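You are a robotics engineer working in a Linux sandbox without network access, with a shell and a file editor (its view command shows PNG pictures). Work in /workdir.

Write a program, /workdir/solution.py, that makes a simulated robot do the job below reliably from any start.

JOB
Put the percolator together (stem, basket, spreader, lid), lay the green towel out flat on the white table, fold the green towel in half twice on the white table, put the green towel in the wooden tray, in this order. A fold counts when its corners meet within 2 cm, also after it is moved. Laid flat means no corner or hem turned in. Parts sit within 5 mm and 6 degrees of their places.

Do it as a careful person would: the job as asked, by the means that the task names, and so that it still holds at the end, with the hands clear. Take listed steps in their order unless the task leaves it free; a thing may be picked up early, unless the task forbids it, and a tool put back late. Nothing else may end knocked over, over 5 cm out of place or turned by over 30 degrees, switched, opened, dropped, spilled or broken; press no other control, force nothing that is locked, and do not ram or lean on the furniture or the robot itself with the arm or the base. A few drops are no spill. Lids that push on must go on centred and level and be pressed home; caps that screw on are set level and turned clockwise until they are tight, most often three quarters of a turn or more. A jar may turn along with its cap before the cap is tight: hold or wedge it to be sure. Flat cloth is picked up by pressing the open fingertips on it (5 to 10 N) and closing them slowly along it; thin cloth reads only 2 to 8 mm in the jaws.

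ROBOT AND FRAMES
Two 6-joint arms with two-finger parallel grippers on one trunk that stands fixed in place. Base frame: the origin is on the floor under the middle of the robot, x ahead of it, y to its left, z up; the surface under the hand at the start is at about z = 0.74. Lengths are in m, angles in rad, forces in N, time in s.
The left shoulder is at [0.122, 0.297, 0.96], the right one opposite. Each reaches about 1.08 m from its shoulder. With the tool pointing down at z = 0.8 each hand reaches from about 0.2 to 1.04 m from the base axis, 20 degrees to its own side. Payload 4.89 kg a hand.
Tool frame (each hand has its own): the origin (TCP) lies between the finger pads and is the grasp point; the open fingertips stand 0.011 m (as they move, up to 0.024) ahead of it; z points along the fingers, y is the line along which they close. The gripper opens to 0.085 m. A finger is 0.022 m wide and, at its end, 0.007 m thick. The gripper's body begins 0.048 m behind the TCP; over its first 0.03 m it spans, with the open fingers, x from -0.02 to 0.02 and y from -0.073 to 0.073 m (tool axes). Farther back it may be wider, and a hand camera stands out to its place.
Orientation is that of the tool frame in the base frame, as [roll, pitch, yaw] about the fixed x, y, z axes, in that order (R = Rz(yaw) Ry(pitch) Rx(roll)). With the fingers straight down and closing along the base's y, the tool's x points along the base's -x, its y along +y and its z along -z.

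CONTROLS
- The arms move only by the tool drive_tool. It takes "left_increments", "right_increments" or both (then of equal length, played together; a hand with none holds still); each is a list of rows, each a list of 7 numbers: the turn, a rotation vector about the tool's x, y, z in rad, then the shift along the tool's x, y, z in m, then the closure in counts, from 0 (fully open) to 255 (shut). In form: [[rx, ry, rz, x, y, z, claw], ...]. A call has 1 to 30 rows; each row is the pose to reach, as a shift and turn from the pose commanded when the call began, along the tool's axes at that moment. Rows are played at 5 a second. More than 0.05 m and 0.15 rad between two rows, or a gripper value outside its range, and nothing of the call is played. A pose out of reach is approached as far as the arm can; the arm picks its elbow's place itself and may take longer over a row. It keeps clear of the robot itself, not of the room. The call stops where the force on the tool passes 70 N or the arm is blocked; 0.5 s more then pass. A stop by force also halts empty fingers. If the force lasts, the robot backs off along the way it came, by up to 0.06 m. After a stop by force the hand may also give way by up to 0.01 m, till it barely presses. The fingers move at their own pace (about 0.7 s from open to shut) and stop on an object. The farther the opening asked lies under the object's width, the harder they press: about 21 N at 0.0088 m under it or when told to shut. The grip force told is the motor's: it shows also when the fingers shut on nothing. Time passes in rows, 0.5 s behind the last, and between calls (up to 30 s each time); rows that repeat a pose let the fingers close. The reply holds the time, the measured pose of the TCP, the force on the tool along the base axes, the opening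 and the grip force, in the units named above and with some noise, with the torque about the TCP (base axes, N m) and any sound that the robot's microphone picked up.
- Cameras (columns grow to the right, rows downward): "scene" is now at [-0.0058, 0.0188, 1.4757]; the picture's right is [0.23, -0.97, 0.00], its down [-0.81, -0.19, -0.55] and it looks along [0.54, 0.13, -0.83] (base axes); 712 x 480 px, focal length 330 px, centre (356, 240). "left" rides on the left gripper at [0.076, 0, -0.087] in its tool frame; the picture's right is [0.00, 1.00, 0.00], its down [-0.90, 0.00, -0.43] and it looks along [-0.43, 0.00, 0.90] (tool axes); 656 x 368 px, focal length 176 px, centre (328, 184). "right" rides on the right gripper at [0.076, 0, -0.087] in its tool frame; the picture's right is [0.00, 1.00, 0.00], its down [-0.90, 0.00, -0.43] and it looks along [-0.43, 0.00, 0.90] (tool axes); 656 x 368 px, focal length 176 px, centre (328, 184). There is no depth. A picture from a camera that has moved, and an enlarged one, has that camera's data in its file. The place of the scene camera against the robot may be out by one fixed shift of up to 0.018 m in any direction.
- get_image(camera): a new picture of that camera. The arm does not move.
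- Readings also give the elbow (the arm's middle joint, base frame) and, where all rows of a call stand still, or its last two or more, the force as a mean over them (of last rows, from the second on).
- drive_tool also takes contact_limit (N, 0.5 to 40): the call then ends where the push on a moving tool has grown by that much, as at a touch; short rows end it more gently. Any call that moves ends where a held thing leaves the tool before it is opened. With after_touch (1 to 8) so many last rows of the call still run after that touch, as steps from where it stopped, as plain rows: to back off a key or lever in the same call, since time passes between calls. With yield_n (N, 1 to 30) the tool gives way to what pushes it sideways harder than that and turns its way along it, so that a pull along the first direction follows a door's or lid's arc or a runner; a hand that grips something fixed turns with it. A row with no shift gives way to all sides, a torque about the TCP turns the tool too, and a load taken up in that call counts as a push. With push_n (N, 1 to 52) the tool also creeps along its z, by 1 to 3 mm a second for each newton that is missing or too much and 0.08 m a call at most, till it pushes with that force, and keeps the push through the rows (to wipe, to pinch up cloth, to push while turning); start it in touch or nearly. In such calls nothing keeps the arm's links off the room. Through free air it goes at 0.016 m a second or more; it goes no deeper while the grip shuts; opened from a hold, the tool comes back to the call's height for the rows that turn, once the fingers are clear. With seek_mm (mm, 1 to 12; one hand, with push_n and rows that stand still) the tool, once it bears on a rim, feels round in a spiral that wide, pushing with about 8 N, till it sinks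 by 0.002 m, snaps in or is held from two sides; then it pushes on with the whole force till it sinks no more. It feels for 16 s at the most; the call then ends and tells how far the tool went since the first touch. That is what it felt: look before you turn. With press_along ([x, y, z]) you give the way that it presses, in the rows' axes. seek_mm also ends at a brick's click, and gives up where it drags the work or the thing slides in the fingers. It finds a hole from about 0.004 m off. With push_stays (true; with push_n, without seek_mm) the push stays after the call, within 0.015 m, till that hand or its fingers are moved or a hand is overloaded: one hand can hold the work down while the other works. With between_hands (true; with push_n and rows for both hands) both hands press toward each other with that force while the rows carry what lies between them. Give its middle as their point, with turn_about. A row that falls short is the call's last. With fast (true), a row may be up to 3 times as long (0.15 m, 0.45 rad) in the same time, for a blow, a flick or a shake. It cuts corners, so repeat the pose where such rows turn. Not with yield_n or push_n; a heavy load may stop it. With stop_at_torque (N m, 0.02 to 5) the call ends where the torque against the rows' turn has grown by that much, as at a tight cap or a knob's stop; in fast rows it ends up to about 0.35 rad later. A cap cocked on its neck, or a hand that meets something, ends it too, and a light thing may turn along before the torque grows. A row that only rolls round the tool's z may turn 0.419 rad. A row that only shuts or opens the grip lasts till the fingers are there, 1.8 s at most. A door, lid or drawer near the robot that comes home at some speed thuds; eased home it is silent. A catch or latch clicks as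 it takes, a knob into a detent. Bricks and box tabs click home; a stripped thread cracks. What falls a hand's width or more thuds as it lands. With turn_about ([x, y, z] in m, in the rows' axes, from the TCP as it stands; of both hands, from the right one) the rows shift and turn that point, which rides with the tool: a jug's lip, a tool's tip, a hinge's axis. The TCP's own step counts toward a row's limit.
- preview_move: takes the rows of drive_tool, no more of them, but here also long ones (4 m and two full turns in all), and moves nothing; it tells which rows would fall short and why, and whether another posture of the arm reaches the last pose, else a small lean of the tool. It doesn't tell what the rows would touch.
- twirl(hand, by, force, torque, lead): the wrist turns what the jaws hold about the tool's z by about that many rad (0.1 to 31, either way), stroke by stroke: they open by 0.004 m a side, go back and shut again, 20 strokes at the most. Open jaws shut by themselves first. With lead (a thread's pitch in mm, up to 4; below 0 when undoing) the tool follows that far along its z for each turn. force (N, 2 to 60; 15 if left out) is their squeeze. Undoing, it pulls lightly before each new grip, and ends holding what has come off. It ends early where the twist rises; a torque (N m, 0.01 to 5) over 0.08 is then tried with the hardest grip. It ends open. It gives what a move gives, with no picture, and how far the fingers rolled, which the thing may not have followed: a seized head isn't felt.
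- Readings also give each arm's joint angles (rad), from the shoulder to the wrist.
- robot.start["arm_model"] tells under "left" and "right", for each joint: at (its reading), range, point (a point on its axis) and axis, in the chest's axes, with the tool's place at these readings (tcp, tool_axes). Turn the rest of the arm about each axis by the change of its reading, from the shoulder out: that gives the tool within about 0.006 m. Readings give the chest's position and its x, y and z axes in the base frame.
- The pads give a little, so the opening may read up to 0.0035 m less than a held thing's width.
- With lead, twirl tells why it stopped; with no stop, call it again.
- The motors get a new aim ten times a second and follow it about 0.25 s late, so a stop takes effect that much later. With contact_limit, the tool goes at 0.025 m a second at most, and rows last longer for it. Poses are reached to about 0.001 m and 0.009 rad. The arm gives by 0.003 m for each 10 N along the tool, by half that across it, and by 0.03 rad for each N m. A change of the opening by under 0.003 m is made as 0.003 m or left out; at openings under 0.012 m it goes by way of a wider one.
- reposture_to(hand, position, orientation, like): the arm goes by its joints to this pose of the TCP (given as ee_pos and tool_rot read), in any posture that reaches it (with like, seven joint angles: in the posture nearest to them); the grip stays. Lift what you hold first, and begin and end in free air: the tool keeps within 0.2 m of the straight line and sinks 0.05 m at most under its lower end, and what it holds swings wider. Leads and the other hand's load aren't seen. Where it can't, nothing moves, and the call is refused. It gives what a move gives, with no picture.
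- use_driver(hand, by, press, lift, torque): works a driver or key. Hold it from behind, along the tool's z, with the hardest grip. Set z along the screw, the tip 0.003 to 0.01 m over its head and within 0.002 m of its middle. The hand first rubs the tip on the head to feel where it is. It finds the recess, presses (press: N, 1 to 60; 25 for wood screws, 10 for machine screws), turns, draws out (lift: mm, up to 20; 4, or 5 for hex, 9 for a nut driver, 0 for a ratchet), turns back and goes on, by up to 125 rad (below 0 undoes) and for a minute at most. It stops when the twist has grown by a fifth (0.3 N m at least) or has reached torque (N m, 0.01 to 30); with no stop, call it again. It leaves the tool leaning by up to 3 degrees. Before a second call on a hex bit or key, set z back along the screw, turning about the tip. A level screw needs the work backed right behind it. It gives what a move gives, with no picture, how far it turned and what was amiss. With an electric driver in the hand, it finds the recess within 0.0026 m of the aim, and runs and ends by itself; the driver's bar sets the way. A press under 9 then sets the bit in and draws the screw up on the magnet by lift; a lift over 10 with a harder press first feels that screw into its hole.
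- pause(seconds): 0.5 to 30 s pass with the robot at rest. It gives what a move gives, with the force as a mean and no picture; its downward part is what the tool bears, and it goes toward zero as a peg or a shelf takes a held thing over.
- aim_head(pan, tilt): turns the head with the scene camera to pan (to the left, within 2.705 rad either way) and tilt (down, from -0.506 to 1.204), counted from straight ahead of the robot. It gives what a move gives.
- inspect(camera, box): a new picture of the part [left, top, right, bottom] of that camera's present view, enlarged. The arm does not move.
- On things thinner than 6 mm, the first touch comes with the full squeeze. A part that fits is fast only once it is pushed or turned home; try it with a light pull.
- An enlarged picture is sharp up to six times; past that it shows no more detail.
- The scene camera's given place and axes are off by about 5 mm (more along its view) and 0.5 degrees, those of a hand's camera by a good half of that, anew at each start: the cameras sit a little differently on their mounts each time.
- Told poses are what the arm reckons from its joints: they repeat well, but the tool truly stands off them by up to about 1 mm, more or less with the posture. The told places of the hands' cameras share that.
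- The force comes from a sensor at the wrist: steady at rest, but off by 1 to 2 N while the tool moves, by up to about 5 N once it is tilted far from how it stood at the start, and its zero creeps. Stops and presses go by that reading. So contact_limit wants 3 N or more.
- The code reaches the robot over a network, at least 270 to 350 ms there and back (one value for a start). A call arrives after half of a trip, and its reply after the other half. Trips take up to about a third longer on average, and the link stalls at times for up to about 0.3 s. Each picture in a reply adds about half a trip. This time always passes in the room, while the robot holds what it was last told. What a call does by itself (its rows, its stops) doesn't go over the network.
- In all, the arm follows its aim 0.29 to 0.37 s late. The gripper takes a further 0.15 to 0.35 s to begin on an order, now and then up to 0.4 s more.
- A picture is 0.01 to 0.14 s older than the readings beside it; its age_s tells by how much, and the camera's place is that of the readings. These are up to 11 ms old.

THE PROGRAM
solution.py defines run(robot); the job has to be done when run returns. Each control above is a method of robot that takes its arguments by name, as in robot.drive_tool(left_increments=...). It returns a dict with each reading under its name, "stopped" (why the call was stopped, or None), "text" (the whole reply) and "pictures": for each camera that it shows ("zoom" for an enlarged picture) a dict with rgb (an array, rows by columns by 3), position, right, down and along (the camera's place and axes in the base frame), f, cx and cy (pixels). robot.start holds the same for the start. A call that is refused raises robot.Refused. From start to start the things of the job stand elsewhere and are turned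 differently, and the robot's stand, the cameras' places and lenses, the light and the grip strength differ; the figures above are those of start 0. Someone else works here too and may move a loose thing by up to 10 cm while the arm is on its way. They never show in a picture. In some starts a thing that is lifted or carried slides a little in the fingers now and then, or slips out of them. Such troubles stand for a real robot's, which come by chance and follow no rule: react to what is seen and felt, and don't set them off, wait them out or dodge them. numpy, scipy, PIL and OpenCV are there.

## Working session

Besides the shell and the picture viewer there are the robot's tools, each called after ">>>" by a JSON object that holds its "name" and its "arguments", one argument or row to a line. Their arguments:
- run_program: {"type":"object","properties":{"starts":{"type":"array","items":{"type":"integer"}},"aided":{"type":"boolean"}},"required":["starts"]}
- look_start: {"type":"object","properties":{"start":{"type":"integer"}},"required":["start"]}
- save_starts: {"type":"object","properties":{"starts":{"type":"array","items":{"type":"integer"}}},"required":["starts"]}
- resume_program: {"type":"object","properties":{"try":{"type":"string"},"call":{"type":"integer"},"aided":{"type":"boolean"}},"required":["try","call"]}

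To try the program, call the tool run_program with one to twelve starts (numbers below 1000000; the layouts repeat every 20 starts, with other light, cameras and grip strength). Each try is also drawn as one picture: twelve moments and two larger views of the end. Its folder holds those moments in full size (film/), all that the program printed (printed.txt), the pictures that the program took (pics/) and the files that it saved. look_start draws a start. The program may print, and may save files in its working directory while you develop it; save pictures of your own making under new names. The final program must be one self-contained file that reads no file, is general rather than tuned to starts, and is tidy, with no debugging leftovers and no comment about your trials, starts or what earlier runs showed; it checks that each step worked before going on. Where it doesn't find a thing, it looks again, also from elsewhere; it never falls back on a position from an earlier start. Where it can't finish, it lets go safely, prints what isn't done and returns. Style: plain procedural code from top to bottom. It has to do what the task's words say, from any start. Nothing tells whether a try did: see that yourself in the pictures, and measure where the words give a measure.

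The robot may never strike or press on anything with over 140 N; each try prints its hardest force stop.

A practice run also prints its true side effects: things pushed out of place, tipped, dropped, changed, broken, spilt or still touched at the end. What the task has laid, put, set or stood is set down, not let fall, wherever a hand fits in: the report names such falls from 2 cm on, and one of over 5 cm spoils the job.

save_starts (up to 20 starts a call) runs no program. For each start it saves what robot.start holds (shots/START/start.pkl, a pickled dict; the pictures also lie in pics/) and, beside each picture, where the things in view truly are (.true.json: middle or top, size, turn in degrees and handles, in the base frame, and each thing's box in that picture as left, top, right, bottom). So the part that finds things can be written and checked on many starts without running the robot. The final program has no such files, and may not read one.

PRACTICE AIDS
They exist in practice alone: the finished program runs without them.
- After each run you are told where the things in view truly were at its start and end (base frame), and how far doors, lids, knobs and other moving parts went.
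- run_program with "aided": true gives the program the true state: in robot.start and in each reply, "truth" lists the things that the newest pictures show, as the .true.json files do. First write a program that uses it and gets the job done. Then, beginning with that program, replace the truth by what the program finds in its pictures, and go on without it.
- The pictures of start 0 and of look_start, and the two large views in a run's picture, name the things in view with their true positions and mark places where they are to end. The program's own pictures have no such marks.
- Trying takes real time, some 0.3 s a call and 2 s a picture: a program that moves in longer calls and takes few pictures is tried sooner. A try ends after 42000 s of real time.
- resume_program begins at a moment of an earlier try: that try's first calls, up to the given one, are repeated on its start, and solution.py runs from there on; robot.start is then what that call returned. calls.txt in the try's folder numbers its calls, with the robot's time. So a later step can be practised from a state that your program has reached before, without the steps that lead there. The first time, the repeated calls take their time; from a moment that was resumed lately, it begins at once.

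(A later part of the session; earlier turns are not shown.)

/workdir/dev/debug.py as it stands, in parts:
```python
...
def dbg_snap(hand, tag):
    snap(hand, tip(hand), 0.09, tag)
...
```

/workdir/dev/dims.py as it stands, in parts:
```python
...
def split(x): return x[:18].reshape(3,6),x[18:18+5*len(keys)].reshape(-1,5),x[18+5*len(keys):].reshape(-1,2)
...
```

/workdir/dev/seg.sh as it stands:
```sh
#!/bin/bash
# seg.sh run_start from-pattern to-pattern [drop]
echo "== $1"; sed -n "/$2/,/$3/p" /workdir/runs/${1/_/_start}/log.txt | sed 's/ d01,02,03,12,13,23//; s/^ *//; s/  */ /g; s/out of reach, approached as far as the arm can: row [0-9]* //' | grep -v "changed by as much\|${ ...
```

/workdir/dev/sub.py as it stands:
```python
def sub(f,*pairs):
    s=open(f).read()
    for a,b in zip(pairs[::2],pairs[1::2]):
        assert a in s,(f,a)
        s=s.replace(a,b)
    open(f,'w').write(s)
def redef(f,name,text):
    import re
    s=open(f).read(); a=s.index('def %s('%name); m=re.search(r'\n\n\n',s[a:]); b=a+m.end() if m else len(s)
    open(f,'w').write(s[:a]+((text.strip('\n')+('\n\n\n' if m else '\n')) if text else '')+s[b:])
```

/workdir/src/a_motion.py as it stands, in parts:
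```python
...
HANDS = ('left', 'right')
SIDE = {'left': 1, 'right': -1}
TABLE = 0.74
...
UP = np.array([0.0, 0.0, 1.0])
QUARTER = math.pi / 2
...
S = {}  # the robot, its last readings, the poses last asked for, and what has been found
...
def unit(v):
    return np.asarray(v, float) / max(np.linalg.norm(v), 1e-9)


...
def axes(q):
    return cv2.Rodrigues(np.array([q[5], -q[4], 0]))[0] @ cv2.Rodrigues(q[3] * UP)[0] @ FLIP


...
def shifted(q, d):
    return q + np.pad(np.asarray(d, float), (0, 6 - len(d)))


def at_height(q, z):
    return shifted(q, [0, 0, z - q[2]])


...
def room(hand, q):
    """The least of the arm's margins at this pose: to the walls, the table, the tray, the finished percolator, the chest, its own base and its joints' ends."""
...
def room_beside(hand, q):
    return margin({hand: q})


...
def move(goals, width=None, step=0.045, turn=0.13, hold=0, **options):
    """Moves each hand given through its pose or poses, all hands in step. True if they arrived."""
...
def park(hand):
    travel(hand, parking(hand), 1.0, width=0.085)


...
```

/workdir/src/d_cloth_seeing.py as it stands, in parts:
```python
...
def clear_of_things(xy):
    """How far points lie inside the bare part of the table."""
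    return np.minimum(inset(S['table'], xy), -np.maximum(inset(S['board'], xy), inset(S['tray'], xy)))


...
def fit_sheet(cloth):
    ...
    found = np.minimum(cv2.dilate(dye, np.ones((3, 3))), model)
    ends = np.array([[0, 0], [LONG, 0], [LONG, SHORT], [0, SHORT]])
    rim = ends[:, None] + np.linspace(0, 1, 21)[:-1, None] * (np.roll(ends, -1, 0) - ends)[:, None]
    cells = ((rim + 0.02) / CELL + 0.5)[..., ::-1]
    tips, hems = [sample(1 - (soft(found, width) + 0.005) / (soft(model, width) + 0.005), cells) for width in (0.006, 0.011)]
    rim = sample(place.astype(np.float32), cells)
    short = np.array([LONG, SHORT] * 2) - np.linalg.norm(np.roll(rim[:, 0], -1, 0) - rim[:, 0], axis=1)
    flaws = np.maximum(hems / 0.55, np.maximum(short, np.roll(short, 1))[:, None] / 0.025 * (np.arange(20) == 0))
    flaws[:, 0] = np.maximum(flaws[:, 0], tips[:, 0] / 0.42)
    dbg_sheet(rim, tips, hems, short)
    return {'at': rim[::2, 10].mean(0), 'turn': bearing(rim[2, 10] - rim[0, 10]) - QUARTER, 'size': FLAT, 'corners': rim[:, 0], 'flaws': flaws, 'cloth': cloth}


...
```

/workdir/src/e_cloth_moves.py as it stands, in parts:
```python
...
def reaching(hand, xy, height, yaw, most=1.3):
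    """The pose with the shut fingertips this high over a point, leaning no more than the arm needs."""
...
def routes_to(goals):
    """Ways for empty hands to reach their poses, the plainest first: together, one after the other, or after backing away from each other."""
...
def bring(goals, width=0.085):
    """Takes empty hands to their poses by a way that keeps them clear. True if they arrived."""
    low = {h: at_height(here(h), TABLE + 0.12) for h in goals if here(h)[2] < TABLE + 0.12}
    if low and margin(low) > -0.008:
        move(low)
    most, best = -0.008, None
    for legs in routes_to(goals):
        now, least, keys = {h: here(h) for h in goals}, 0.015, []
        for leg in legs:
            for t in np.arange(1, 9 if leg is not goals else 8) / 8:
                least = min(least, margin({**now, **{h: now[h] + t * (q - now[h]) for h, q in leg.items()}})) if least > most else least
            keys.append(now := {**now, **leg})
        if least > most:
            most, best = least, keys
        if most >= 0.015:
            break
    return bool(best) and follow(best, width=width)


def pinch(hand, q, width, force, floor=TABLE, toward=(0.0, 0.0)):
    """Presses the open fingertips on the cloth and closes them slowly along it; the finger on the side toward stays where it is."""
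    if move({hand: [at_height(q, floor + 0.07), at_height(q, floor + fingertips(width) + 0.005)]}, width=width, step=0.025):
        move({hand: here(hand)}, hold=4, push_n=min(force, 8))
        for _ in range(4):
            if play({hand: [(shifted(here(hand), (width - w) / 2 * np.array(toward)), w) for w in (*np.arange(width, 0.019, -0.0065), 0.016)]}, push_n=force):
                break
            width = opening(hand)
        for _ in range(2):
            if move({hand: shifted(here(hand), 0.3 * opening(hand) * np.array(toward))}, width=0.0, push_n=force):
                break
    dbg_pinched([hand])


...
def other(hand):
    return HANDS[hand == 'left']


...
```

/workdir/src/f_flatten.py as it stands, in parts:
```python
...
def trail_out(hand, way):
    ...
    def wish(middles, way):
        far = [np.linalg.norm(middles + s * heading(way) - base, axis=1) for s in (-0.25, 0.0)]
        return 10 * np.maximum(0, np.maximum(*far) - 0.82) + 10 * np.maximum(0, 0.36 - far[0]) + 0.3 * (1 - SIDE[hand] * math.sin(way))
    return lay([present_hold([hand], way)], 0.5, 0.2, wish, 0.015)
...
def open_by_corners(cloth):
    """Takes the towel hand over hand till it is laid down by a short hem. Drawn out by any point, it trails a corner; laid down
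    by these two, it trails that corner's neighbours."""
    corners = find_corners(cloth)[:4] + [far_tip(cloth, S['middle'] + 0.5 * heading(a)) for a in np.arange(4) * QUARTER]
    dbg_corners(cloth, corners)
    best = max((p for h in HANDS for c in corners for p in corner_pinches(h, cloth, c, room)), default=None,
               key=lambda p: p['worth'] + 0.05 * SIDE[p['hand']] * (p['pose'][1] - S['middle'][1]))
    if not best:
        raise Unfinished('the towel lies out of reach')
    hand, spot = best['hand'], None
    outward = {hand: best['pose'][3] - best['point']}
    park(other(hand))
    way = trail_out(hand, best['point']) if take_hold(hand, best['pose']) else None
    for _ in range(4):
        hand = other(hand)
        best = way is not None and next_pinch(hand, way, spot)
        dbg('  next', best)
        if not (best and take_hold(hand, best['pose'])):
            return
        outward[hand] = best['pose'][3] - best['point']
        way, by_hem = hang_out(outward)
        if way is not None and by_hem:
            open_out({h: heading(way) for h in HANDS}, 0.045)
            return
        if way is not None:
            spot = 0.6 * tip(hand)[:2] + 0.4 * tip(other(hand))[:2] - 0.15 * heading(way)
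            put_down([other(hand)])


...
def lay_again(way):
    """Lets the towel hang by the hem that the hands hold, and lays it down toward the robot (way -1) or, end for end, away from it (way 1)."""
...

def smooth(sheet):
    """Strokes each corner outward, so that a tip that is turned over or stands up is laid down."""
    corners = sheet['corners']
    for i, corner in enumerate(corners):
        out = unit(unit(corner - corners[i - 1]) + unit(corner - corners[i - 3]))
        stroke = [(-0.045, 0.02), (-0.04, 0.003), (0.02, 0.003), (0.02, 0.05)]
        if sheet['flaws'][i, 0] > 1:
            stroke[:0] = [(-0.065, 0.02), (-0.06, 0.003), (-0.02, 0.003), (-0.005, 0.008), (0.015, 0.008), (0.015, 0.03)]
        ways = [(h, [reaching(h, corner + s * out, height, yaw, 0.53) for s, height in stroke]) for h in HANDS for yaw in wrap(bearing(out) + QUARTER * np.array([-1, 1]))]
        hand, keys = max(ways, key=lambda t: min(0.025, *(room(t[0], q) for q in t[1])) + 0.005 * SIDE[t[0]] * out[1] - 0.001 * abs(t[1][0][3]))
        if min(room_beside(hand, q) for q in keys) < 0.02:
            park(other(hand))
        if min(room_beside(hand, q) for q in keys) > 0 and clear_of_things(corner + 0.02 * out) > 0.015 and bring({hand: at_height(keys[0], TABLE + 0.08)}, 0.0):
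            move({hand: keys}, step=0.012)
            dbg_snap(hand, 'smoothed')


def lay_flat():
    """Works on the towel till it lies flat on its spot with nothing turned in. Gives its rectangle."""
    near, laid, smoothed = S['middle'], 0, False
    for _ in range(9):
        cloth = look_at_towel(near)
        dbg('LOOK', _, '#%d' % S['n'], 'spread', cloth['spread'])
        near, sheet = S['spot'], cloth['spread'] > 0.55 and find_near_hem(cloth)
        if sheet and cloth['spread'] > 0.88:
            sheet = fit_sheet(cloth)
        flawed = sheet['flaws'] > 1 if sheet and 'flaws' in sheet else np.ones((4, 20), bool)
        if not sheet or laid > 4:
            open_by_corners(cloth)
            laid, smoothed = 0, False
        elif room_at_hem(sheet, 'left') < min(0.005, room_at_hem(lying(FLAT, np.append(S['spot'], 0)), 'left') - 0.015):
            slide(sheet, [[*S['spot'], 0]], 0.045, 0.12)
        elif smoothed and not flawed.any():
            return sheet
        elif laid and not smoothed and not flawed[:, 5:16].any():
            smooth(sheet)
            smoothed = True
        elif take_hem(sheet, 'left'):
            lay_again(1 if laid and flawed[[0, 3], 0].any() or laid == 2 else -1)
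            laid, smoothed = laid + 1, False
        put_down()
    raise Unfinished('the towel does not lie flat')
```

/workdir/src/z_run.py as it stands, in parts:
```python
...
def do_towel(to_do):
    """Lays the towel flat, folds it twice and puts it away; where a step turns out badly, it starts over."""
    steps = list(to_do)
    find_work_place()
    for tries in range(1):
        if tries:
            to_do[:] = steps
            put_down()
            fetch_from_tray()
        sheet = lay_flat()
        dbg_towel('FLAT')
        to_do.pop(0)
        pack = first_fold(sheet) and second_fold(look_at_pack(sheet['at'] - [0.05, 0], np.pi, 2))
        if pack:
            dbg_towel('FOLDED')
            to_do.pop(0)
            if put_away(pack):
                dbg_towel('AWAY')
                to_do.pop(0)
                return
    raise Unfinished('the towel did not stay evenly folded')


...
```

```bash
cd /workdir && cat > tmp/e.py <<'E'
exec(open('/workdir/dev/sub.py').read())
D,M,H,F,G,Z=['/workdir/src/%s.py'%n for n in 'd_cloth_seeing e_cloth_moves e_hems f_flatten g_fold z_run'.split()]
sub(M,"for legs in routes_to(goals):","for k, legs in enumerate(routes_to(goals)):","if most >= 0.015:","if most >= (0.015 if k < 7 else 0.002):")
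sub(D,"tips[:, 0] / 0.42","tips[:, 0] / 0.68")
redef(F,'smooth','''
def smooth(sheet):
    """Strokes each corner outward, the worst first, so that a tip that curls up is unrolled and laid down."""
    corners = sheet['corners']
    for i in np.argsort(-np.maximum(sheet['flaws'][:, 0], 0.6), kind='stable'):
        out = unit(unit(corners[i] - corners[i - 1]) + unit(corners[i] - corners[i - 3]))
        stroke = [(-0.055, 0.025), (-0.05, 0.003), (0.02, 0.003), (0.02, 0.05)]
        if sheet['flaws'][i, 0] > 1:
            stroke[:0] = [(-0.07, 0.03), (-0.065, 0.004), (-0.032, 0.004), (0.0, 0.024), (0.0, 0.04), (-0.05, 0.04), (-0.045, 0.01), (0.015, 0.01), (0.015, 0.035), (-0.05, 0.035)]
        ways = [(h, [reaching(h, corners[i] + s * out, height, yaw, 0.53) for s, height in stroke]) for h in HANDS for yaw in (-QUARTER, QUARTER)]
        hand, keys = max(ways, key=lambda t: min(0.025, *(room(t[0], q) for q in t[1])) + 0.005 * SIDE[t[0]] * out[1] - 0.001 * SIDE[t[0]] * t[1][0][3])
        keys = [shifted(q, np.abs(axes(q)[2]) @ [0.011, 0.007, 0] * UP) for q in keys]
        if min(room_beside(hand, q) for q in keys) < 0.02:
            park(other(hand))
        if min(room_beside(hand, q) for q in keys) > 0 and clear_of_things(corners[i] + 0.02 * out) > 0.015 and bring({hand: at_height(keys[0], TABLE + 0.08)}, 0.0):
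            move({hand: keys}, step=0.012)
            dbg_snap(hand, 'smoothed')
''')
sub(F,"lay_again(1 if laid and flawed[[0, 3], 0].any() or laid == 2 else -1)","lay_again(1 if smoothed or laid == 2 else -1)",
"sheet['flaws'] > 1 if sheet","sheet['flaws'] > 1 + 0.3 * (laid > 2) if sheet","for _ in range(9):","for _ in range(20):",
"+ 0.3 * (1 - SIDE[hand] * math.sin(way))","+ 0.3 * (1 - SIDE[hand] * math.sin(way)) + 3 * max(0, -SIDE[hand] * math.sin(way))",
"+ 0.05 * SIDE[p['hand']] * (p['pose'][1] - S['middle'][1]))","- 0.02 * SIDE[p['hand']])")
sub(Z,"range(1)","range(4)")
E
python3 tmp/e.py; for s in 112 114 117 128 129; do W=170 dev/seg.sh 092_$s 'LOOK 0' 'LOOK 1' 'still there\|hanging\|slack\|truth'; done
```

```text
== 092_112
119 237 LOOK 0 #39 spread 0.283
119 237 corners #39 0.84 c3:3 0.84 c0:13 0.83 c2:73 0.73 c1:63 0.50 c1:57 0.50 c2:66
125 261 pinched (right [ 0.6328 0.0559 0.7662 -0.2676] 0.0046 3)
126 262 lay 0.090 end [ 0.825 -0.3 ] way -1.047 margin 0.030
131 279 peek02 laid [[607,42,744],[690,-164,741],[814,-284,741],[748,-22,774]] open 0.290 top 0.786 (222 386 157 172 156 272)
133 284 corners #40 0.88 c0:0 0.76 c3:12 0.73 c1:86 0.60 c0:52 0.50 c0:0
133 284 next {'worth': 0.8754841938609799, 'hand': 'left', 'pose': array([0.6208, 0.0102, 0.7693, 0.0974, 0. , 0. ]), 'point': 2.3992989635881656}
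138 298 pinched (left [0.6212 0.0097 0.7657 0.0974] 0.0023 19)
142 307 taut 0.431 (0.700 -1.800 -0.100) (0.100 1.300 -1.100) 0.0023 0.0049
143 307 peek04 taut [[426,244,936],[575,-74,741],[659,-120,923],[529,84,760]] open 0.150 top 0.958 (401 432 259 205 165 291)
143 307 lay 0.032 end [0.425 0.02 ] way 3.142 margin 0.027
147 317 peek06 laid [[427,244,783],[559,-110,741],[426,-176,775],[578,60,744]] open 0.400 top 0.809 (380 420 241 152 171 282)
152 326 corners #41 0.95 c3:1 0.83 c1:40 0.76 c2:88 0.76 c2:51 0.72 c2:148 0.67 c0:156
152 326 next {'worth': 1.0739082796705013, 'hand': 'right', 'pose': array([0.5508, 0.0771, 0.7693, 0.8149, 0. , 0. ]), 'point': 0.055212605919992344}
157 343 pinched (right [0.5514 0.0774 0.7655 0.8149] 0.0027 14)
161 350 taut 0.203 (1.200 -1.900 0.000) (-1.200 1.200 -0.300) 0.0023 0.0027
162 350 peek08 taut [[478,141,934],[556,-75,741],[435,-126,753],[623,-34,926]] open 0.290 top 0.962 (299 325 227 131 200 271)
162 350 lay 0.112 end [0.925 0. ] way 0.000 margin 0.039
167 365 peek10 laid [[928,110,741],[583,76,741],[496,-106,744],[924,-111,741]] open 0.720 top 0.765 (346 483 221 201 388 428)
173 375 LOOK 1 #43 spread 0.713
== 092_114
185 338 LOOK 0 #60 spread 0.280
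185 338 corners #60 0.84 c3:2 0.83 c2:73 0.82 c0:13 0.72 c1:62 0.50 c1:55 0.50 c2:66
191 360 pinched (right [ 0.6849 0.0055 0.767 -0.2347] 0.0064 9)
192 362 lay 0.132 end [ 0.875 -0.26 ] way -0.785 margin 0.030
197 379 peek02 laid [[604,69,741],[644,-156,743],[853,-249,742],[650,-108,741]] open 0.360 top 0.786 (228 403 182 228 48 247)
199 384 corners #61 0.91 c0:0 0.79 c0:89 0.70 c3:140 0.69 c3:137 0.61 c1:35 0.61 c2:132
199 384 next {'worth': 0.8985979912529466, 'hand': 'left', 'pose': array([0.6155, 0.0363, 0.7693, 0.0053, 0. , 0. ]), 'point': 2.3211172316923703}
204 397 pinched (left [0.6163 0.0358 0.7653 0.0053] 0.0023 21)
208 405 taut 0.426 (0.700 -1.400 -0.600) (-0.900 2.200 -0.100) 0.0023 0.0028
209 405 peek04 taut [[425,169,924],[587,-111,741],[697,-144,926],[575,49,767]] open 0.180 top 0.961 (371 414 248 217 162 278)
209 405 lay 0.041 end [0.45 0. ] way 3.142 margin 0.029
214 418 peek06 laid [[448,220,776],[631,-118,749],[446,-186,777],[581,36,769]] open 0.450 top 0.811 (385 406 227 199 163 259)
219 427 corners #62 0.94 c1:1 0.77 c2:56 0.75 c3:29 0.62 c0:47 0.57 c2:79 0.50 c2:51
219 427 next {'worth': 0.9327927514053334, 'hand': 'right', 'pose': array([ 0.5992, -0.1281, 0.7693, -0.9023, 0. , 0. ]), 'point': -0.13714672410308223}
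224 443 pinched (right [ 0.5999 -0.1283 0.7657 -0.9023] 0.0028 6)
228 450 taut 0.393 (0.800 -1.200 -0.800) (-0.600 1.900 0.500) 0.0023 0.0028
229 450 peek08 taut [[490,192,925],[663,-185,926],[584,-93,760],[635,-24,861]] open 0.190 top 0.956 (414 342 267 205 175 132)
229 450 lay 0.024 end [0.45 0. ] way 3.142 margin 0.026
233 462 peek10 laid [[447,204,775],[452,-203,777],[676,-230,741],[537,-42,748]] open 0.420 top 0.806 (407 491 263 228 184 233)
238 472 corners #63 0.75 c3:112 0.72 c2:111 0.72 c0:42 0.68 c3:76 0.65 c0:51 0.59 c3:98
238 472 next {'worth': 0.8618699983970605, 'hand': 'left', 'pose': array([ 0.6664, -0.1494, 0.7693, -0.0821, 0. , 0. ]), 'point': 0.7128209642413045}
243 490 pinched (left [ 0.6676 -0.1484 0.7656 -0.0821] 0.0080 3)
247 499 taut 0.261 (-1.800 -0.300 -0.800) (2.300 0.200 0.100) 0.0023 0.0028
248 499 peek12 taut [[402,153,750],[455,-40,937],[689,-15,896],[465,4,772]] open 0.180 top 0.955 (273 363 163 238 171 256)
248 499 lay 0.175 end [ 0.925 -0.02 ] way -0.000 margin 0.040
253 514 peek14 laid [[510,-87,741],[937,-148,741],[974,100,741],[605,160,745]] open 0.800 top 0.768 (431 500 264 250 452 373)
259 522 LOOK 1 #65 spread 0.869
== 092_117
142 270 LOOK 0 #49 spread 0.282
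142 270 corners #49 0.84 c3:2 0.82 c0:14 0.81 c2:73 0.71 c1:62 0.50 c1:57 0.50 c2:66
148 288 pinched (left [0.654 0.2935 0.7666 0.905 ] 0.0024 43)
149 289 lay 0.115 end [0.85 0.3 ] way 0.785 margin 0.030
155 307 peek02 laid [[646,140,741],[616,-76,748],[592,58,741],[863,311,743]] open 0.410 top 0.777 (218 98 276 136 459 370)
157 312 corners #50 0.86 c1:3 0.86 c2:61 0.78 c1:47 0.68 c3:128 0.65 c0:113 0.50 c1:0
157 312 next {'worth': 0.8489265437105364, 'hand': 'right', 'pose': array([ 0.6176, -0.0431, 0.7693, 0.2024, 0. , 0. ]), 'point': -2.1072694524872286}
162 326 pinched (right [ 0.6184 -0.0439 0.7659 0.2024] 0.0028 43)
166 335 taut 0.489 (-1.200 -1.800 -0.500) (1.100 1.300 -0.300) 0.0024 0.0028
167 335 peek04 taut [[621,176,741],[433,-123,928],[487,11,784],[725,307,926]] open 0.240 top 0.959 (399 216 249 203 519 405)
167 335 lay 0.024 end [0.45 0.08] way 3.142 margin 0.031
171 345 peek06 laid [[610,176,742],[452,-173,778],[579,-46,742],[453,334,777]] open 0.400 top 0.810 (384 224 225 183 507 401)
176 354 corners #51 0.96 c2:2 0.92 c0:1 0.75 c1:148 0.72 c1:97 0.72 c3:195 0.69 c1:245
176 354 next {'worth': 0.9098521620645951, 'hand': 'left', 'pose': array([0.5712, 0.1744, 0.7693, 1.018 , 0. , 0. ]), 'point': 0.20962487096629148}
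181 371 pinched (left [0.5721 0.1744 0.7655 1.018 ] 0.0028 5)
185 379 taut 0.396 (-0.700 -2.600 -0.200) (0.500 1.300 -0.700) 0.0032 0.0028
186 379 peek08 taut [[646,286,927],[506,-108,928],[581,45,808],[575,287,743]] open 0.200 top 0.960 (418 276 197 208 441 250)
186 379 lay 0.014 end [0.45 0.1 ] way 3.142 margin 0.027
190 390 peek10 laid [[453,304,780],[452,-108,778],[580,43,742],[623,298,741]] open 0.360 top 0.809 (412 292 174 201 442 258)
195 400 corners #52 0.97 c2:1 0.74 c2:166 0.72 c1:82 0.71 c1:144 0.67 c3:25 0.55 c2:91
195 400 next {'worth': 1.115176322993416, 'hand': 'right', 'pose': array([ 0.5463, 0.0335, 0.7693, -0.739 , 0. , 0. ]), 'point': 0.0673052540989024}
200 416 pinched (right [ 0.5466 0.0327 0.7651 -0.739 ] 0.0028 10)
204 429 taut 0.531 (0.500 -2.300 -0.900) (-1.300 1.500 -0.400) 0.0032 0.0028
205 429 peek12 taut [[481,355,930],[627,-11,749],[674,-164,930],[510,175,756]] open 0.200 top 0.956 (433 553 252 241 219 414)
205 429 lay 0.052 end [0.45 0.02] way 3.403 margin 0.046
209 439 peek14 laid [[380,285,781],[650,-51,741],[522,-240,780],[498,134,741]] open 0.410 top 0.806 (432 543 195 231 239 376)
214 448 corners #53 0.96 c1:1 0.72 c0:64 0.68 c3:166 0.67 c3:114 0.67 c3:56 0.64 c3:61
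214 448 next {'worth': 1.1028856476497424, 'hand': 'left', 'pose': array([ 0.6258, -0.0517, 0.7693, 0.8406, 0. , 0. ]), 'point': 0.026736863868231996}
219 461 pinched (left [ 0.626 -0.0517 0.7655 0.8406] 0.0024 43)
223 470 taut 0.236 (-0.400 -0.600 0.400) (-0.300 -0.400 -0.300) 0.0024 0.0028
224 470 peek16 taut [[397,217,741],[592,199,924],[465,-20,929],[519,100,741]] open 0.240 top 0.955 (268 310 169 253 220 229)
224 470 lay 0.151 end [0.925 0.04 ] way -0.000 margin 0.030
229 484 peek18 laid [[530,194,741],[932,166,741],[933,-83,741],[545,-29,741]] open 0.730 top 0.766 (402 489 223 249 433 391)
235 492 LOOK 1 #55 spread 0.720
== 092_128
119 242 LOOK 0 #39 spread 0.279
119 242 corners #39 0.87 c2:73 0.83 c0:13 0.83 c3:2 0.72 c1:61 0.50 c1:55 0.50 c2:66
125 266 pinched (left [ 0.7826 0.2058 0.7669 -0.2886] 0.0036 4)
126 268 lay 1.402 end [0.525 0.44 ] way 1.571 margin 0.040
132 289 peek02 laid [[452,15,744],[586,177,741],[494,395,741],[523,175,741]] open 0.290 top 0.780 (210 382 175 236 63 221)
134 294 corners #40 0.80 c3:89 0.78 c3:82 0.60 c1:30 0.50 c0:4
134 294 next {'worth': 0.49362448773130774, 'hand': 'right', 'pose': array([ 0.4721, 0.0504, 0.7693, -0.8188, 0. , 0. ]), 'point': -1.9895719402295093}
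139 311 pinched (right [ 0.4725 0.0521 0.7664 -0.8188] 0.0065 9)
143 319 taut 0.419 (-0.800 -2.200 -0.400) (0.700 1.800 -0.300) 0.0025 0.0061
144 319 peek04 taut [[692,-24,923],[703,296,742],[751,449,860],[710,157,763]] open 0.150 top 0.957 (367 480 242 199 140 310)
144 319 lay 0.226 end [0.775 0.18 ] way 0.000 margin 0.037
148 330 peek06 laid [[772,-51,774],[566,266,745],[719,387,755],[615,121,745]] open 0.440 top 0.808 (379 441 234 195 153 285)
153 338 corners #41 0.95 c1:1 0.94 c3:1 0.59 c2:113 0.56 c0:103 0.50 c2:21
153 338 next {'worth': 1.082915578419318, 'hand': 'left', 'pose': array([0.6428, 0.1034, 0.7693, 0.828 , 0. , 0. ]), 'point': -3.053305992981707}
158 355 pinched (left [0.6445 0.103 0.7669 0.828 ] 0.0065 12)
162 364 taut 0.178 (3.300 -3.500 -0.500) (-3.800 2.700 0.200) 0.0025 0.0040
163 364 peek08 taut [[755,137,915],[561,242,745],[785,357,773],[601,283,927]] open 0.270 top 0.958 (278 263 212 253 190 251)
163 364 next False
169 376 LOOK 1 #43 spread 0.256
== 092_129
125 264 LOOK 0 #40 spread 0.286
125 264 corners #40 0.92 c2:78 0.83 c3:2 0.81 c0:14 0.74 c2:106 0.50 c1:57 0.50 c2:70
131 286 pinched (right [ 0.7323 0.0509 0.7653 -0.2156] 0.0055 2)
132 288 lay 0.149 end [ 0.925 -0.2 ] way -0.785 margin 0.026
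137 305 peek02 laid [[657,145,747],[710,-86,741],[895,-129,741],[772,27,750]] open 0.330 top 0.780 (237 362 164 189 129 198)
139 310 corners #41 0.80 c3:25 0.77 c0:55 0.77 c3:66 0.76 c3:61 0.70 c0:2 0.67 c1:20
139 310 next {'worth': 0.6882586042571569, 'hand': 'left', 'pose': array([0.6692, 0.1144, 0.7693, 0.0657, 0. , 0. ]), 'point': 2.341997369712371}
144 323 pinched (left [0.6694 0.114 0.7656 0.0657] 0.0039 21)
148 331 taut 0.434 (2.100 -1.400 -0.100) (-1.500 2.500 -0.500) 0.0039 0.0023
149 331 peek04 taut [[474,203,927],[650,-79,741],[770,-120,853],[600,79,782]] open 0.190 top 0.958 (380 444 228 169 170 271)
149 331 lay 0.024 end [0.5 0.02] way 3.142 margin 0.032
153 341 peek06 laid [[500,247,778],[630,-86,741],[558,-193,747],[646,75,741]] open 0.440 top 0.811 (359 444 228 129 161 282)
158 349 corners #42 0.95 c3:4 0.79 c1:42 0.77 c2:119 0.76 c1:190 0.72 c2:153 0.70 c3:194
158 349 next {'worth': 1.075252300438185, 'hand': 'right', 'pose': array([0.617 , 0.0942, 0.7693, 0.8229, 0. , 0. ]), 'point': 0.07174569855397854}
163 364 pinched (right [0.6171 0.0949 0.7647 0.8229] 0.0037 21)
167 371 taut 0.183 (0.300 0.400 0.100) (0.000 0.000 0.200) 0.0037 0.0023
168 371 peek08 taut [[551,106,930],[630,-69,741],[548,-154,744],[692,-40,925]] open 0.290 top 0.959 (269 319 203 118 196 257)
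168 371 next False
177 386 LOOK 1 #46 spread 0.307
```

```bash
cd /workdir; wc -l src/*.py; python3 dev/build.py dev; cat src/z_run.py; cat src/g_fold.py
```

```text
   252 src/a_motion.py
   260 src/b_seeing.py
   274 src/c_percolator.py
   113 src/c_stem.py
   158 src/d_cloth_seeing.py
   297 src/e_cloth_moves.py
    83 src/e_hems.py
   219 src/f_flatten.py
   239 src/g_fold.py
    51 src/z_run.py
  1946 total
2050 lines
UNDEFINED S0 in restore
unused: []


# ---------------------------------------------------------------- the job

def do_towel(to_do):
    """Lays the towel flat, folds it twice and puts it away; where a step turns out badly, it starts over."""
    steps = list(to_do)
    find_work_place()
    for tries in range(4):
        if tries:
            to_do[:] = steps
            put_down()
            fetch_from_tray()
        sheet = lay_flat()
        dbg_towel('FLAT')
        to_do.pop(0)
        pack = first_fold(sheet) and second_fold(look_at_pack(sheet['at'] - [0.05, 0], np.pi, 2))
        if pack:
            dbg_towel('FOLDED')
            to_do.pop(0)
            if put_away(pack):
                dbg_towel('AWAY')
                to_do.pop(0)
                return
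    raise Unfinished('the towel did not stay evenly folded')


def stand_clear():
    """Puts down any cloth that is still held, and takes both hands away."""
    try:
        if S.get('assembled'):
            put_down()
        bring({h: parking(h) for h in HANDS})
    except S['robot'].Refused as trouble:
        print(f'The hands could not be taken away: {trouble}')


def run(robot):
    to_do = ['put the percolator together', 'lay the towel flat', 'fold the towel twice', 'put the towel in the tray']
    begin(robot)
    try:
        survey()
        park('right')
        assemble()
        to_do.pop(0)
        do_towel(to_do)
        print('The job is done.')
    except (Unfinished, robot.Refused) as trouble:
        print(f'Stopped, because {trouble}. Not done: {", ".join(to_do)}.')
    stand_clear()
    dbg('END', to_do)


# ---------------------------------------------------------------- folding the towel
# A pack is the rectangle that the folded towel covers. Its spine is the newest fold, and runs along its longer side.

def find_pack(cloth, facing):
    """The pack whose spine faces about this way. Its 'corners' run counter-clockwise, the spine's ends first; 'most' is the most that it measures."""
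    middle, sides, angle = cv2.minAreaRect(cloth['points'].astype(np.float32))
    turn = facing + QUARTER + wrap(2 * (math.radians(angle) + QUARTER * (sides[0] > sides[1]) - facing)) / 2
    local, corners = (cloth['points'] - middle) @ np.array([heading(turn), perp(heading(turn))]).T, []
    for signs in CORNERS:
        a, b = (local * signs).T
        corners.append(placed(signs * [a[b > b.max() - 0.06].max(), b[a > a.max() - 0.06].max()], np.array([*middle, turn])))
    sides = np.roll(corners, -1, 0) - corners
    lengths = np.linalg.norm(sides, axis=1).reshape(2, 2)
    dbg_pack(corners, lengths, cloth['spread'])
    return {'at': np.mean(corners, 0), 'turn': bearing(sides[0] - sides[2]), 'size': lengths.mean(0), 'most': lengths.max(0), 'corners': np.array(corners), 'cloth': cloth}


def look_at_pack(near, facing, layers):
    return find_pack(look_at_towel(near, 0.002 * layers), facing)


def is_folded(pack, size):
    """Whether the layers lie on each other: then they cover a rectangle of this size, and no more."""
    return np.all(pack['most'] < size + [0.014, 0.01]) and np.all(pack['size'] > size - 0.02) and pack['cloth']['spread'] * LONG * SHORT > 0.8 * np.prod(pack['size'])


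def fold_arc(starts, ends):
    """The poses that carry a held edge from these points over to those."""
    u = unit(sum(ends.values()) - sum(starts.values()))
    return [{h: easy_edge_pose(h, starts[h] + s * (ends[h] - starts[h]), 0.014 + height * apart(ends[h], starts[h]), u, lean) for h in HANDS}
            for s, height, lean in ((0, 0.02, 0.25), (0.19, 0.21, 0.25), (0.425, 0.43, 0.15), (0.555, 0.455, 0.1), (0.76, 0.3, 0), (0.92, 0.12, -0.15), (1, 0, -0.25))]


def landing(size, far, turn, starts):
    """Looks at the far edge, whose middle lies near this point. Gives the points where hands that held the taut near edge at the
    starts must lay it down to meet that one, or None."""
    u = heading(turn)
    cloth = dye_map([picture(h, np.append(far - 0.07 * u + SIDE[h] * 0.3 * size[1] * perp(u), TABLE), 0.15) for h in HANDS])
    far, u, along, fit = find_end(cloth, size, far, turn, int((0.5 * size[0] - 0.039) / CELL))
    u = unit(u)
    to_far = {h: (far - xy) @ perp(along) / (u @ perp(along)) for h, xy in starts.items()}
    dbg('  far end #%d' % S['n'], far, bearing(u), bearing(along) - QUARTER, fit, list(to_far.values()), [(xy - far) @ perp(u) for xy in starts.values()])
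    dbg_towel('    truth')
    return {h: xy + (2 * to_far[h] - size[0] + 0.001) * u for h, xy in starts.items()} if fit > 0.6 else None


def first_fold(sheet):
    """Draws the flat towel nearer by its near hem and lays that on the far one. True if the hem got there."""
    u = heading(sheet['turn'])
    if not take_hem(sheet, 'left'):
        return False
    starts = {h: tip(h)[:2] - DRAG * u for h in HANDS}
    raised = follow(fold_arc(starts, {h: xy + 0.39 * u for h, xy in starts.items()})[:3], step=0.02, hold=2) and has_cloth(*HANDS)
    ends = raised and landing(FLAT, sheet['corners'][1:3].mean(0) - DRAG * u, sheet['turn'], starts)
    if not (ends and follow(fold_arc(starts, ends)[3:], step=0.02, hold=1) and has_cloth(*HANDS)):
        return False
    dbg_snap('right', 'down')
    let_slip(u)
    return True


def spine_taking(end, along):
    """For a spine that faces right: the left hand's pose for pinching this end of it, and the steps by which the right one takes it farther along."""
    n = np.sign(along[0]) * perp(along)
    first, held = [pointing(end + s * along + 0.01 * n, 0.009, bearing(-n), lean * n) for s, lean in ((0.03, 0), (0.052, -0.4))]
    return first, tracing('right', end + 0.057 * along, 0.07 * along, n, held, (0.022, 0.002, 0.014, 0.055))


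def take_spine(cloth, end, along):
    """Gets a spine flat between the right hand's pads. True if it is held."""
    first, steps = spine_taking(end, along)
    if not (bring({'left': shifted(first, 0.08 * UP), 'right': waiting('right', steps)}) and still_there('left', cloth, first[:2])):
        return False
    pinch('left', first, 0.04, 7, TABLE + 0.008, along)
    dbg_snap('right', 'pinched')
    held = has_cloth('left') and trace('right', steps)
    move({'left': shifted(first, 0.017 * along)})
    open_out({'left': -along}, 0.045)
    move({'left': shifted(here('left'), [0, 0.08, 0.04])})
    dbg_snap('right', 'shut')
    if not held:
        slip_off('right')
    return held


def running_back(pack):
    """The pose in which the left hand pins the halved towel's spine, and the one in which the right hand holds its near end."""
    end, u = pack['corners'][0], heading(pack['turn'])
    return pointing(end + 0.22 * u + 0.025 * perp(u), 0.004, pack['turn'] - QUARTER, -0.4 * perp(u)), edge_pose(-1, end + 0.022 * u + 0.021 * perp(u), 0.009, perp(u))


def turning_over(corners, grip):
    """With the right hand at the spine's near end: the steps by which the left one traces both layers of the near edge to its other end,
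    and the poses in which they turn the near half over onto the far one."""
    near_end, far_end, far, near = corners
    u, v, far_v = unit(far + far_end - near - near_end), unit(near - near_end), unit(far - far_end)
    held = grip[:2] + SHUT * axes(grip)[:2, 2] - near_end
    along = tracing('left', near_end + (held @ v) * v, near - near_end - (held @ v + 0.025) * v, -perp(v), grip, (0.03, 0.033, held @ u + 0.015, 0.083))
    ends = {'left': far - 0.024 * u - 0.025 * far_v, 'right': far_end - (held @ u) * u + (held @ v) * far_v}
    return along, [{'left': pointing(ends['left'] - to_go * u, height, bearing(u) - QUARTER, (0.82 - 1.2 * t) * u),
                    'right': pointing(ends['right'] - to_go * u, height, bearing(u) + np.pi * (1 - t), 0.8 * perp(u))}
                   for t, to_go, height in ((0.2, 0.2, 0.06), (0.42, 0.142, 0.115), (0.55, 0.11, 0.125), (0.75, 0.06, 0.086), (0.92, 0.02, 0.043), (1, 0, 0.015))]


def room_to_turn_over(pack):
    first, steps = spine_taking(pack['corners'][0], heading(pack['turn']))
    pin, grip = running_back(pack)
    along, over = turning_over(pack['corners'], grip)
    off = {h: shifted(q, [*(-0.04 * unit(q[4:])), 0.015]) for h, q in over[-1].items()}
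    return min(room('left', first), room('left', pin), room_for(steps[::3] + along[::3]), margin(over[2]), margin(off), room_round(pack['corners']))


def turning_spot():
    """The place and turn of the halved towel that leave the arms most room for the second fold."""
    spots = np.mgrid[0.6:0.69:0.015, -0.02:0.11:0.02, -0.3:0.11:0.1].reshape(3, -1).T + [0, S['middle'][1], 0]
    return max(spots, key=lambda spot: room_to_turn_over(lying(HALVED, spot)))


def turn_over(pack):
    """With the halved towel's spine in the right hand, gets both ends of its near edge and lays them on the far ones. True if they got there."""
    pin, grip = running_back(pack)
    over_pin = [shifted(pin, [0, 0.05, 0.1]), shifted(pin, 0.015 * UP)]
    move({'left': over_pin + [shifted(pin, 0.005 * UP), pin]}, width=0.0, step=0.03)
    play_steps([{'right': (jaws_over(q, width), width)} for q, width in ((here('right'), 0.016), (grip, 0.016), (grip, 0.0))])
    move({'left': over_pin[::-1]})
    move({'left': camera_over('left', pack['at'] + [0, 0.03], 1.02, -QUARTER, room_beside)}, width=0.085)
    cloth = dye_map([picture('left', np.append(pack['at'], TABLE), 0.17)], TABLE + 0.004)
    cloth['points'] = cloth['points'][(inset(pack, cloth['points']) > -0.035) & (np.linalg.norm(cloth['points'] - pack['corners'][0], axis=1) > 0.1)]
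    if len(cloth['points']) < 1500 or not has_cloth('right'):
        return False
    _, far_end, far, near = find_pack(cloth, pack['turn'] - QUARTER)['corners']
    along, over = turning_over([near + far_end - far, far_end, far, near], grip)
    if not (move({'left': waiting('left', along)}) and trace('left', along)):
        return False
    starts = {h: tip(h)[:2] for h in HANDS}
    ends = follow(over[:2], step=0.02, hold=2) and landing(HALVED, (far + far_end) / 2, pack['turn'], starts)
    if not ends:
        return False
    u = heading(pack['turn'])
    more = {h: ((ends[h] - q[:2] - SHUT * axes(q)[:2, 2]) @ u) * u for h, q in over[-1].items()}
    dbg('  more', more, 'held', starts['right'] - (near + far_end - far))
    return follow([{h: shifted(q, more[h]) for h, q in key.items()} for key in over[2:]], step=0.02, hold=1) and has_cloth(*HANDS)


def second_fold(pack):
    """Turns the near half of the halved towel over onto the far one. Gives the new pack, or None."""
    for _ in range(5):
        if not is_folded(pack, HALVED):
            break
        dbg('TURN OVER', room_to_turn_over(pack), pack['at'], pack['turn'])
        if abs(pack['turn']) > 0.7 or room_to_turn_over(pack) < 0.004:
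            spot = turning_spot()
            pack = shift(pack, spot[:2], pack['turn'] + wrap(spot[2] - pack['turn']), 0.03) or pack
        elif take_spine(pack['cloth'], pack['corners'][0], unit(pack['corners'][1] - pack['corners'][0])):
            turned = turn_over(pack)
            dbg_snap('left', 'down')
            for h in HANDS:
                slip_off(h)
            if turned:
                pack = look_at_pack(pack['at'], pack['turn'] + np.pi, 4)
                return pack if is_folded(pack, QUARTERED) else None
        pack = look_at_pack(pack['at'], pack['turn'] - QUARTER, 2)
    return None


# ---------------------------------------------------------------- putting the towel in the tray

def look_at_tray():
    """Finds the tray anew, and gives the dye map of what lies in and round it."""
    for z in (1.06, 1.2):
        park('left')
        bring({'right': camera_over('right', S['tray']['at'] - [0.03, 0], z, 0, room_beside)})
        pic = picture('right', np.append(S['tray']['at'], TABLE), z - 0.82)
        maps = mosaic([pic], S['tray']['at'], (0.7, 0.7), 0.003, TRAY_RIM)
        tray = find_rectangle(maps, TRAY_SIZE, S['tray']['turn'] + np.radians(np.arange(-30, 31, 2)), maps['tint'] < -0.1)
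        dbg('  tray', tray['score'], tray['at'] - S['tray']['at'], tray['turn'] - S['tray']['turn'])
        if tray['score'] > 0.4:
            S['tray'] = tray
            return dye_map([pic], TABLE + 0.012)
    raise Unfinished('the tray was not found again')


def swivel(pack, to, turn):
    """Slides and turns the folded towel under the right hand's open fingers."""
    stops = between(np.array([[*pack['at'], pack['turn']], [*to, pack['turn'] + turn]]))
    paths = [[pose(stop[:2], TABLE + fingertips(0.085) + 0.005, stop[2] + yaw) for stop in stops] for yaw in QUARTER * np.arange(-7, 8, 2)]
    park('left')
    push_along([{'right': q} for q in max(paths, key=lambda path: min(room('right', q) for q in path))], 0.085)


def room_to_carry(middle, way):
    corners = lying(QUARTERED, np.append(middle, way + QUARTER))['corners']
    first, steps = spine_taking(corners[1], -perp(heading(way)))
    return min(room('left', first), room_for(steps[::3]), room_round(corners))


def carry_to_tray(entry, inward):
    """Draws the towel by its spine over the tray's long rim, from this point and this way. True if it was laid down in there."""
    spine = tip('right')[:2]
    stops = [(spine + 0.1 * (entry - spine), 0.022, bearing(-here('right')[4:])), (entry, 0.04, inward)]
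    stops += [(S['tray']['at'] - s * heading(inward), height, inward) for s, height in ((0.16, 0.055), (0.1, 0.06), (0.05, 0.052), (0.0, 0.036), (-0.042, 0.032))]
    arrived = move({'right': [edge_pose(1, xy, height, -heading(way)) for xy, height, way in stops]}, step=0.02, turn=0.1) and has_cloth('right')
    dbg_snap('right', 'in')
    slip_off('right')
    return arrived


def put_away(pack):
    """Puts the folded towel in the tray. True once it is seen to lie in there, still folded."""
    look_at_tray()
    for _ in range(5):
        inward = wrap(2 * S['tray']['turn']) / 2 - QUARTER
        entry = S['tray']['at'] - 0.19 * heading(inward)
        way = max(inward + np.arange(-0.6, 0.61, 0.1), key=lambda w: min(0.03, room_to_carry(entry - 0.164 * heading(w), w)) - 0.02 * abs(w - inward))
        spot, turn = entry - 0.164 * heading(way), wrap(way + QUARTER - pack['turn'])
        dbg('CARRY', spot, way, inward, room_to_carry(spot, way))
        if abs(turn) > 0.15 or apart(spot, pack['at']) > 0.025:
            swivel(pack, spot, turn)
        elif take_spine(pack['cloth'], pack['corners'][1], -heading(pack['turn'])) and carry_to_tray(entry, inward):
            cloth = look_at_tray()
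            return len(cloth['points']) > 500 and is_folded(find_pack(cloth, inward), QUARTERED) and inset(S['tray'], cloth['points']).min() > 0.005
        pack = look_at_pack(spot, way, 4)
        if not is_folded(pack, QUARTERED):
            break
    return False


def fetch_from_tray():
    """Takes the towel out of the tray, if it lies in there, and draws it out on the table."""
    points = look_at_tray()['points']
    points = points[inset(S['tray'], points) > 0.05]
    if len(points) > 300:
        q = pose(points[np.linalg.norm(points - points.mean(0), axis=1).argmin()], TABLE + 0.12)
        if bring({'right': q}):
            pinch('right', q, 0.045, 7, TABLE + 0.02)
            trail_out('right', bearing(S['middle'] - q[:2]))
            put_down()
```

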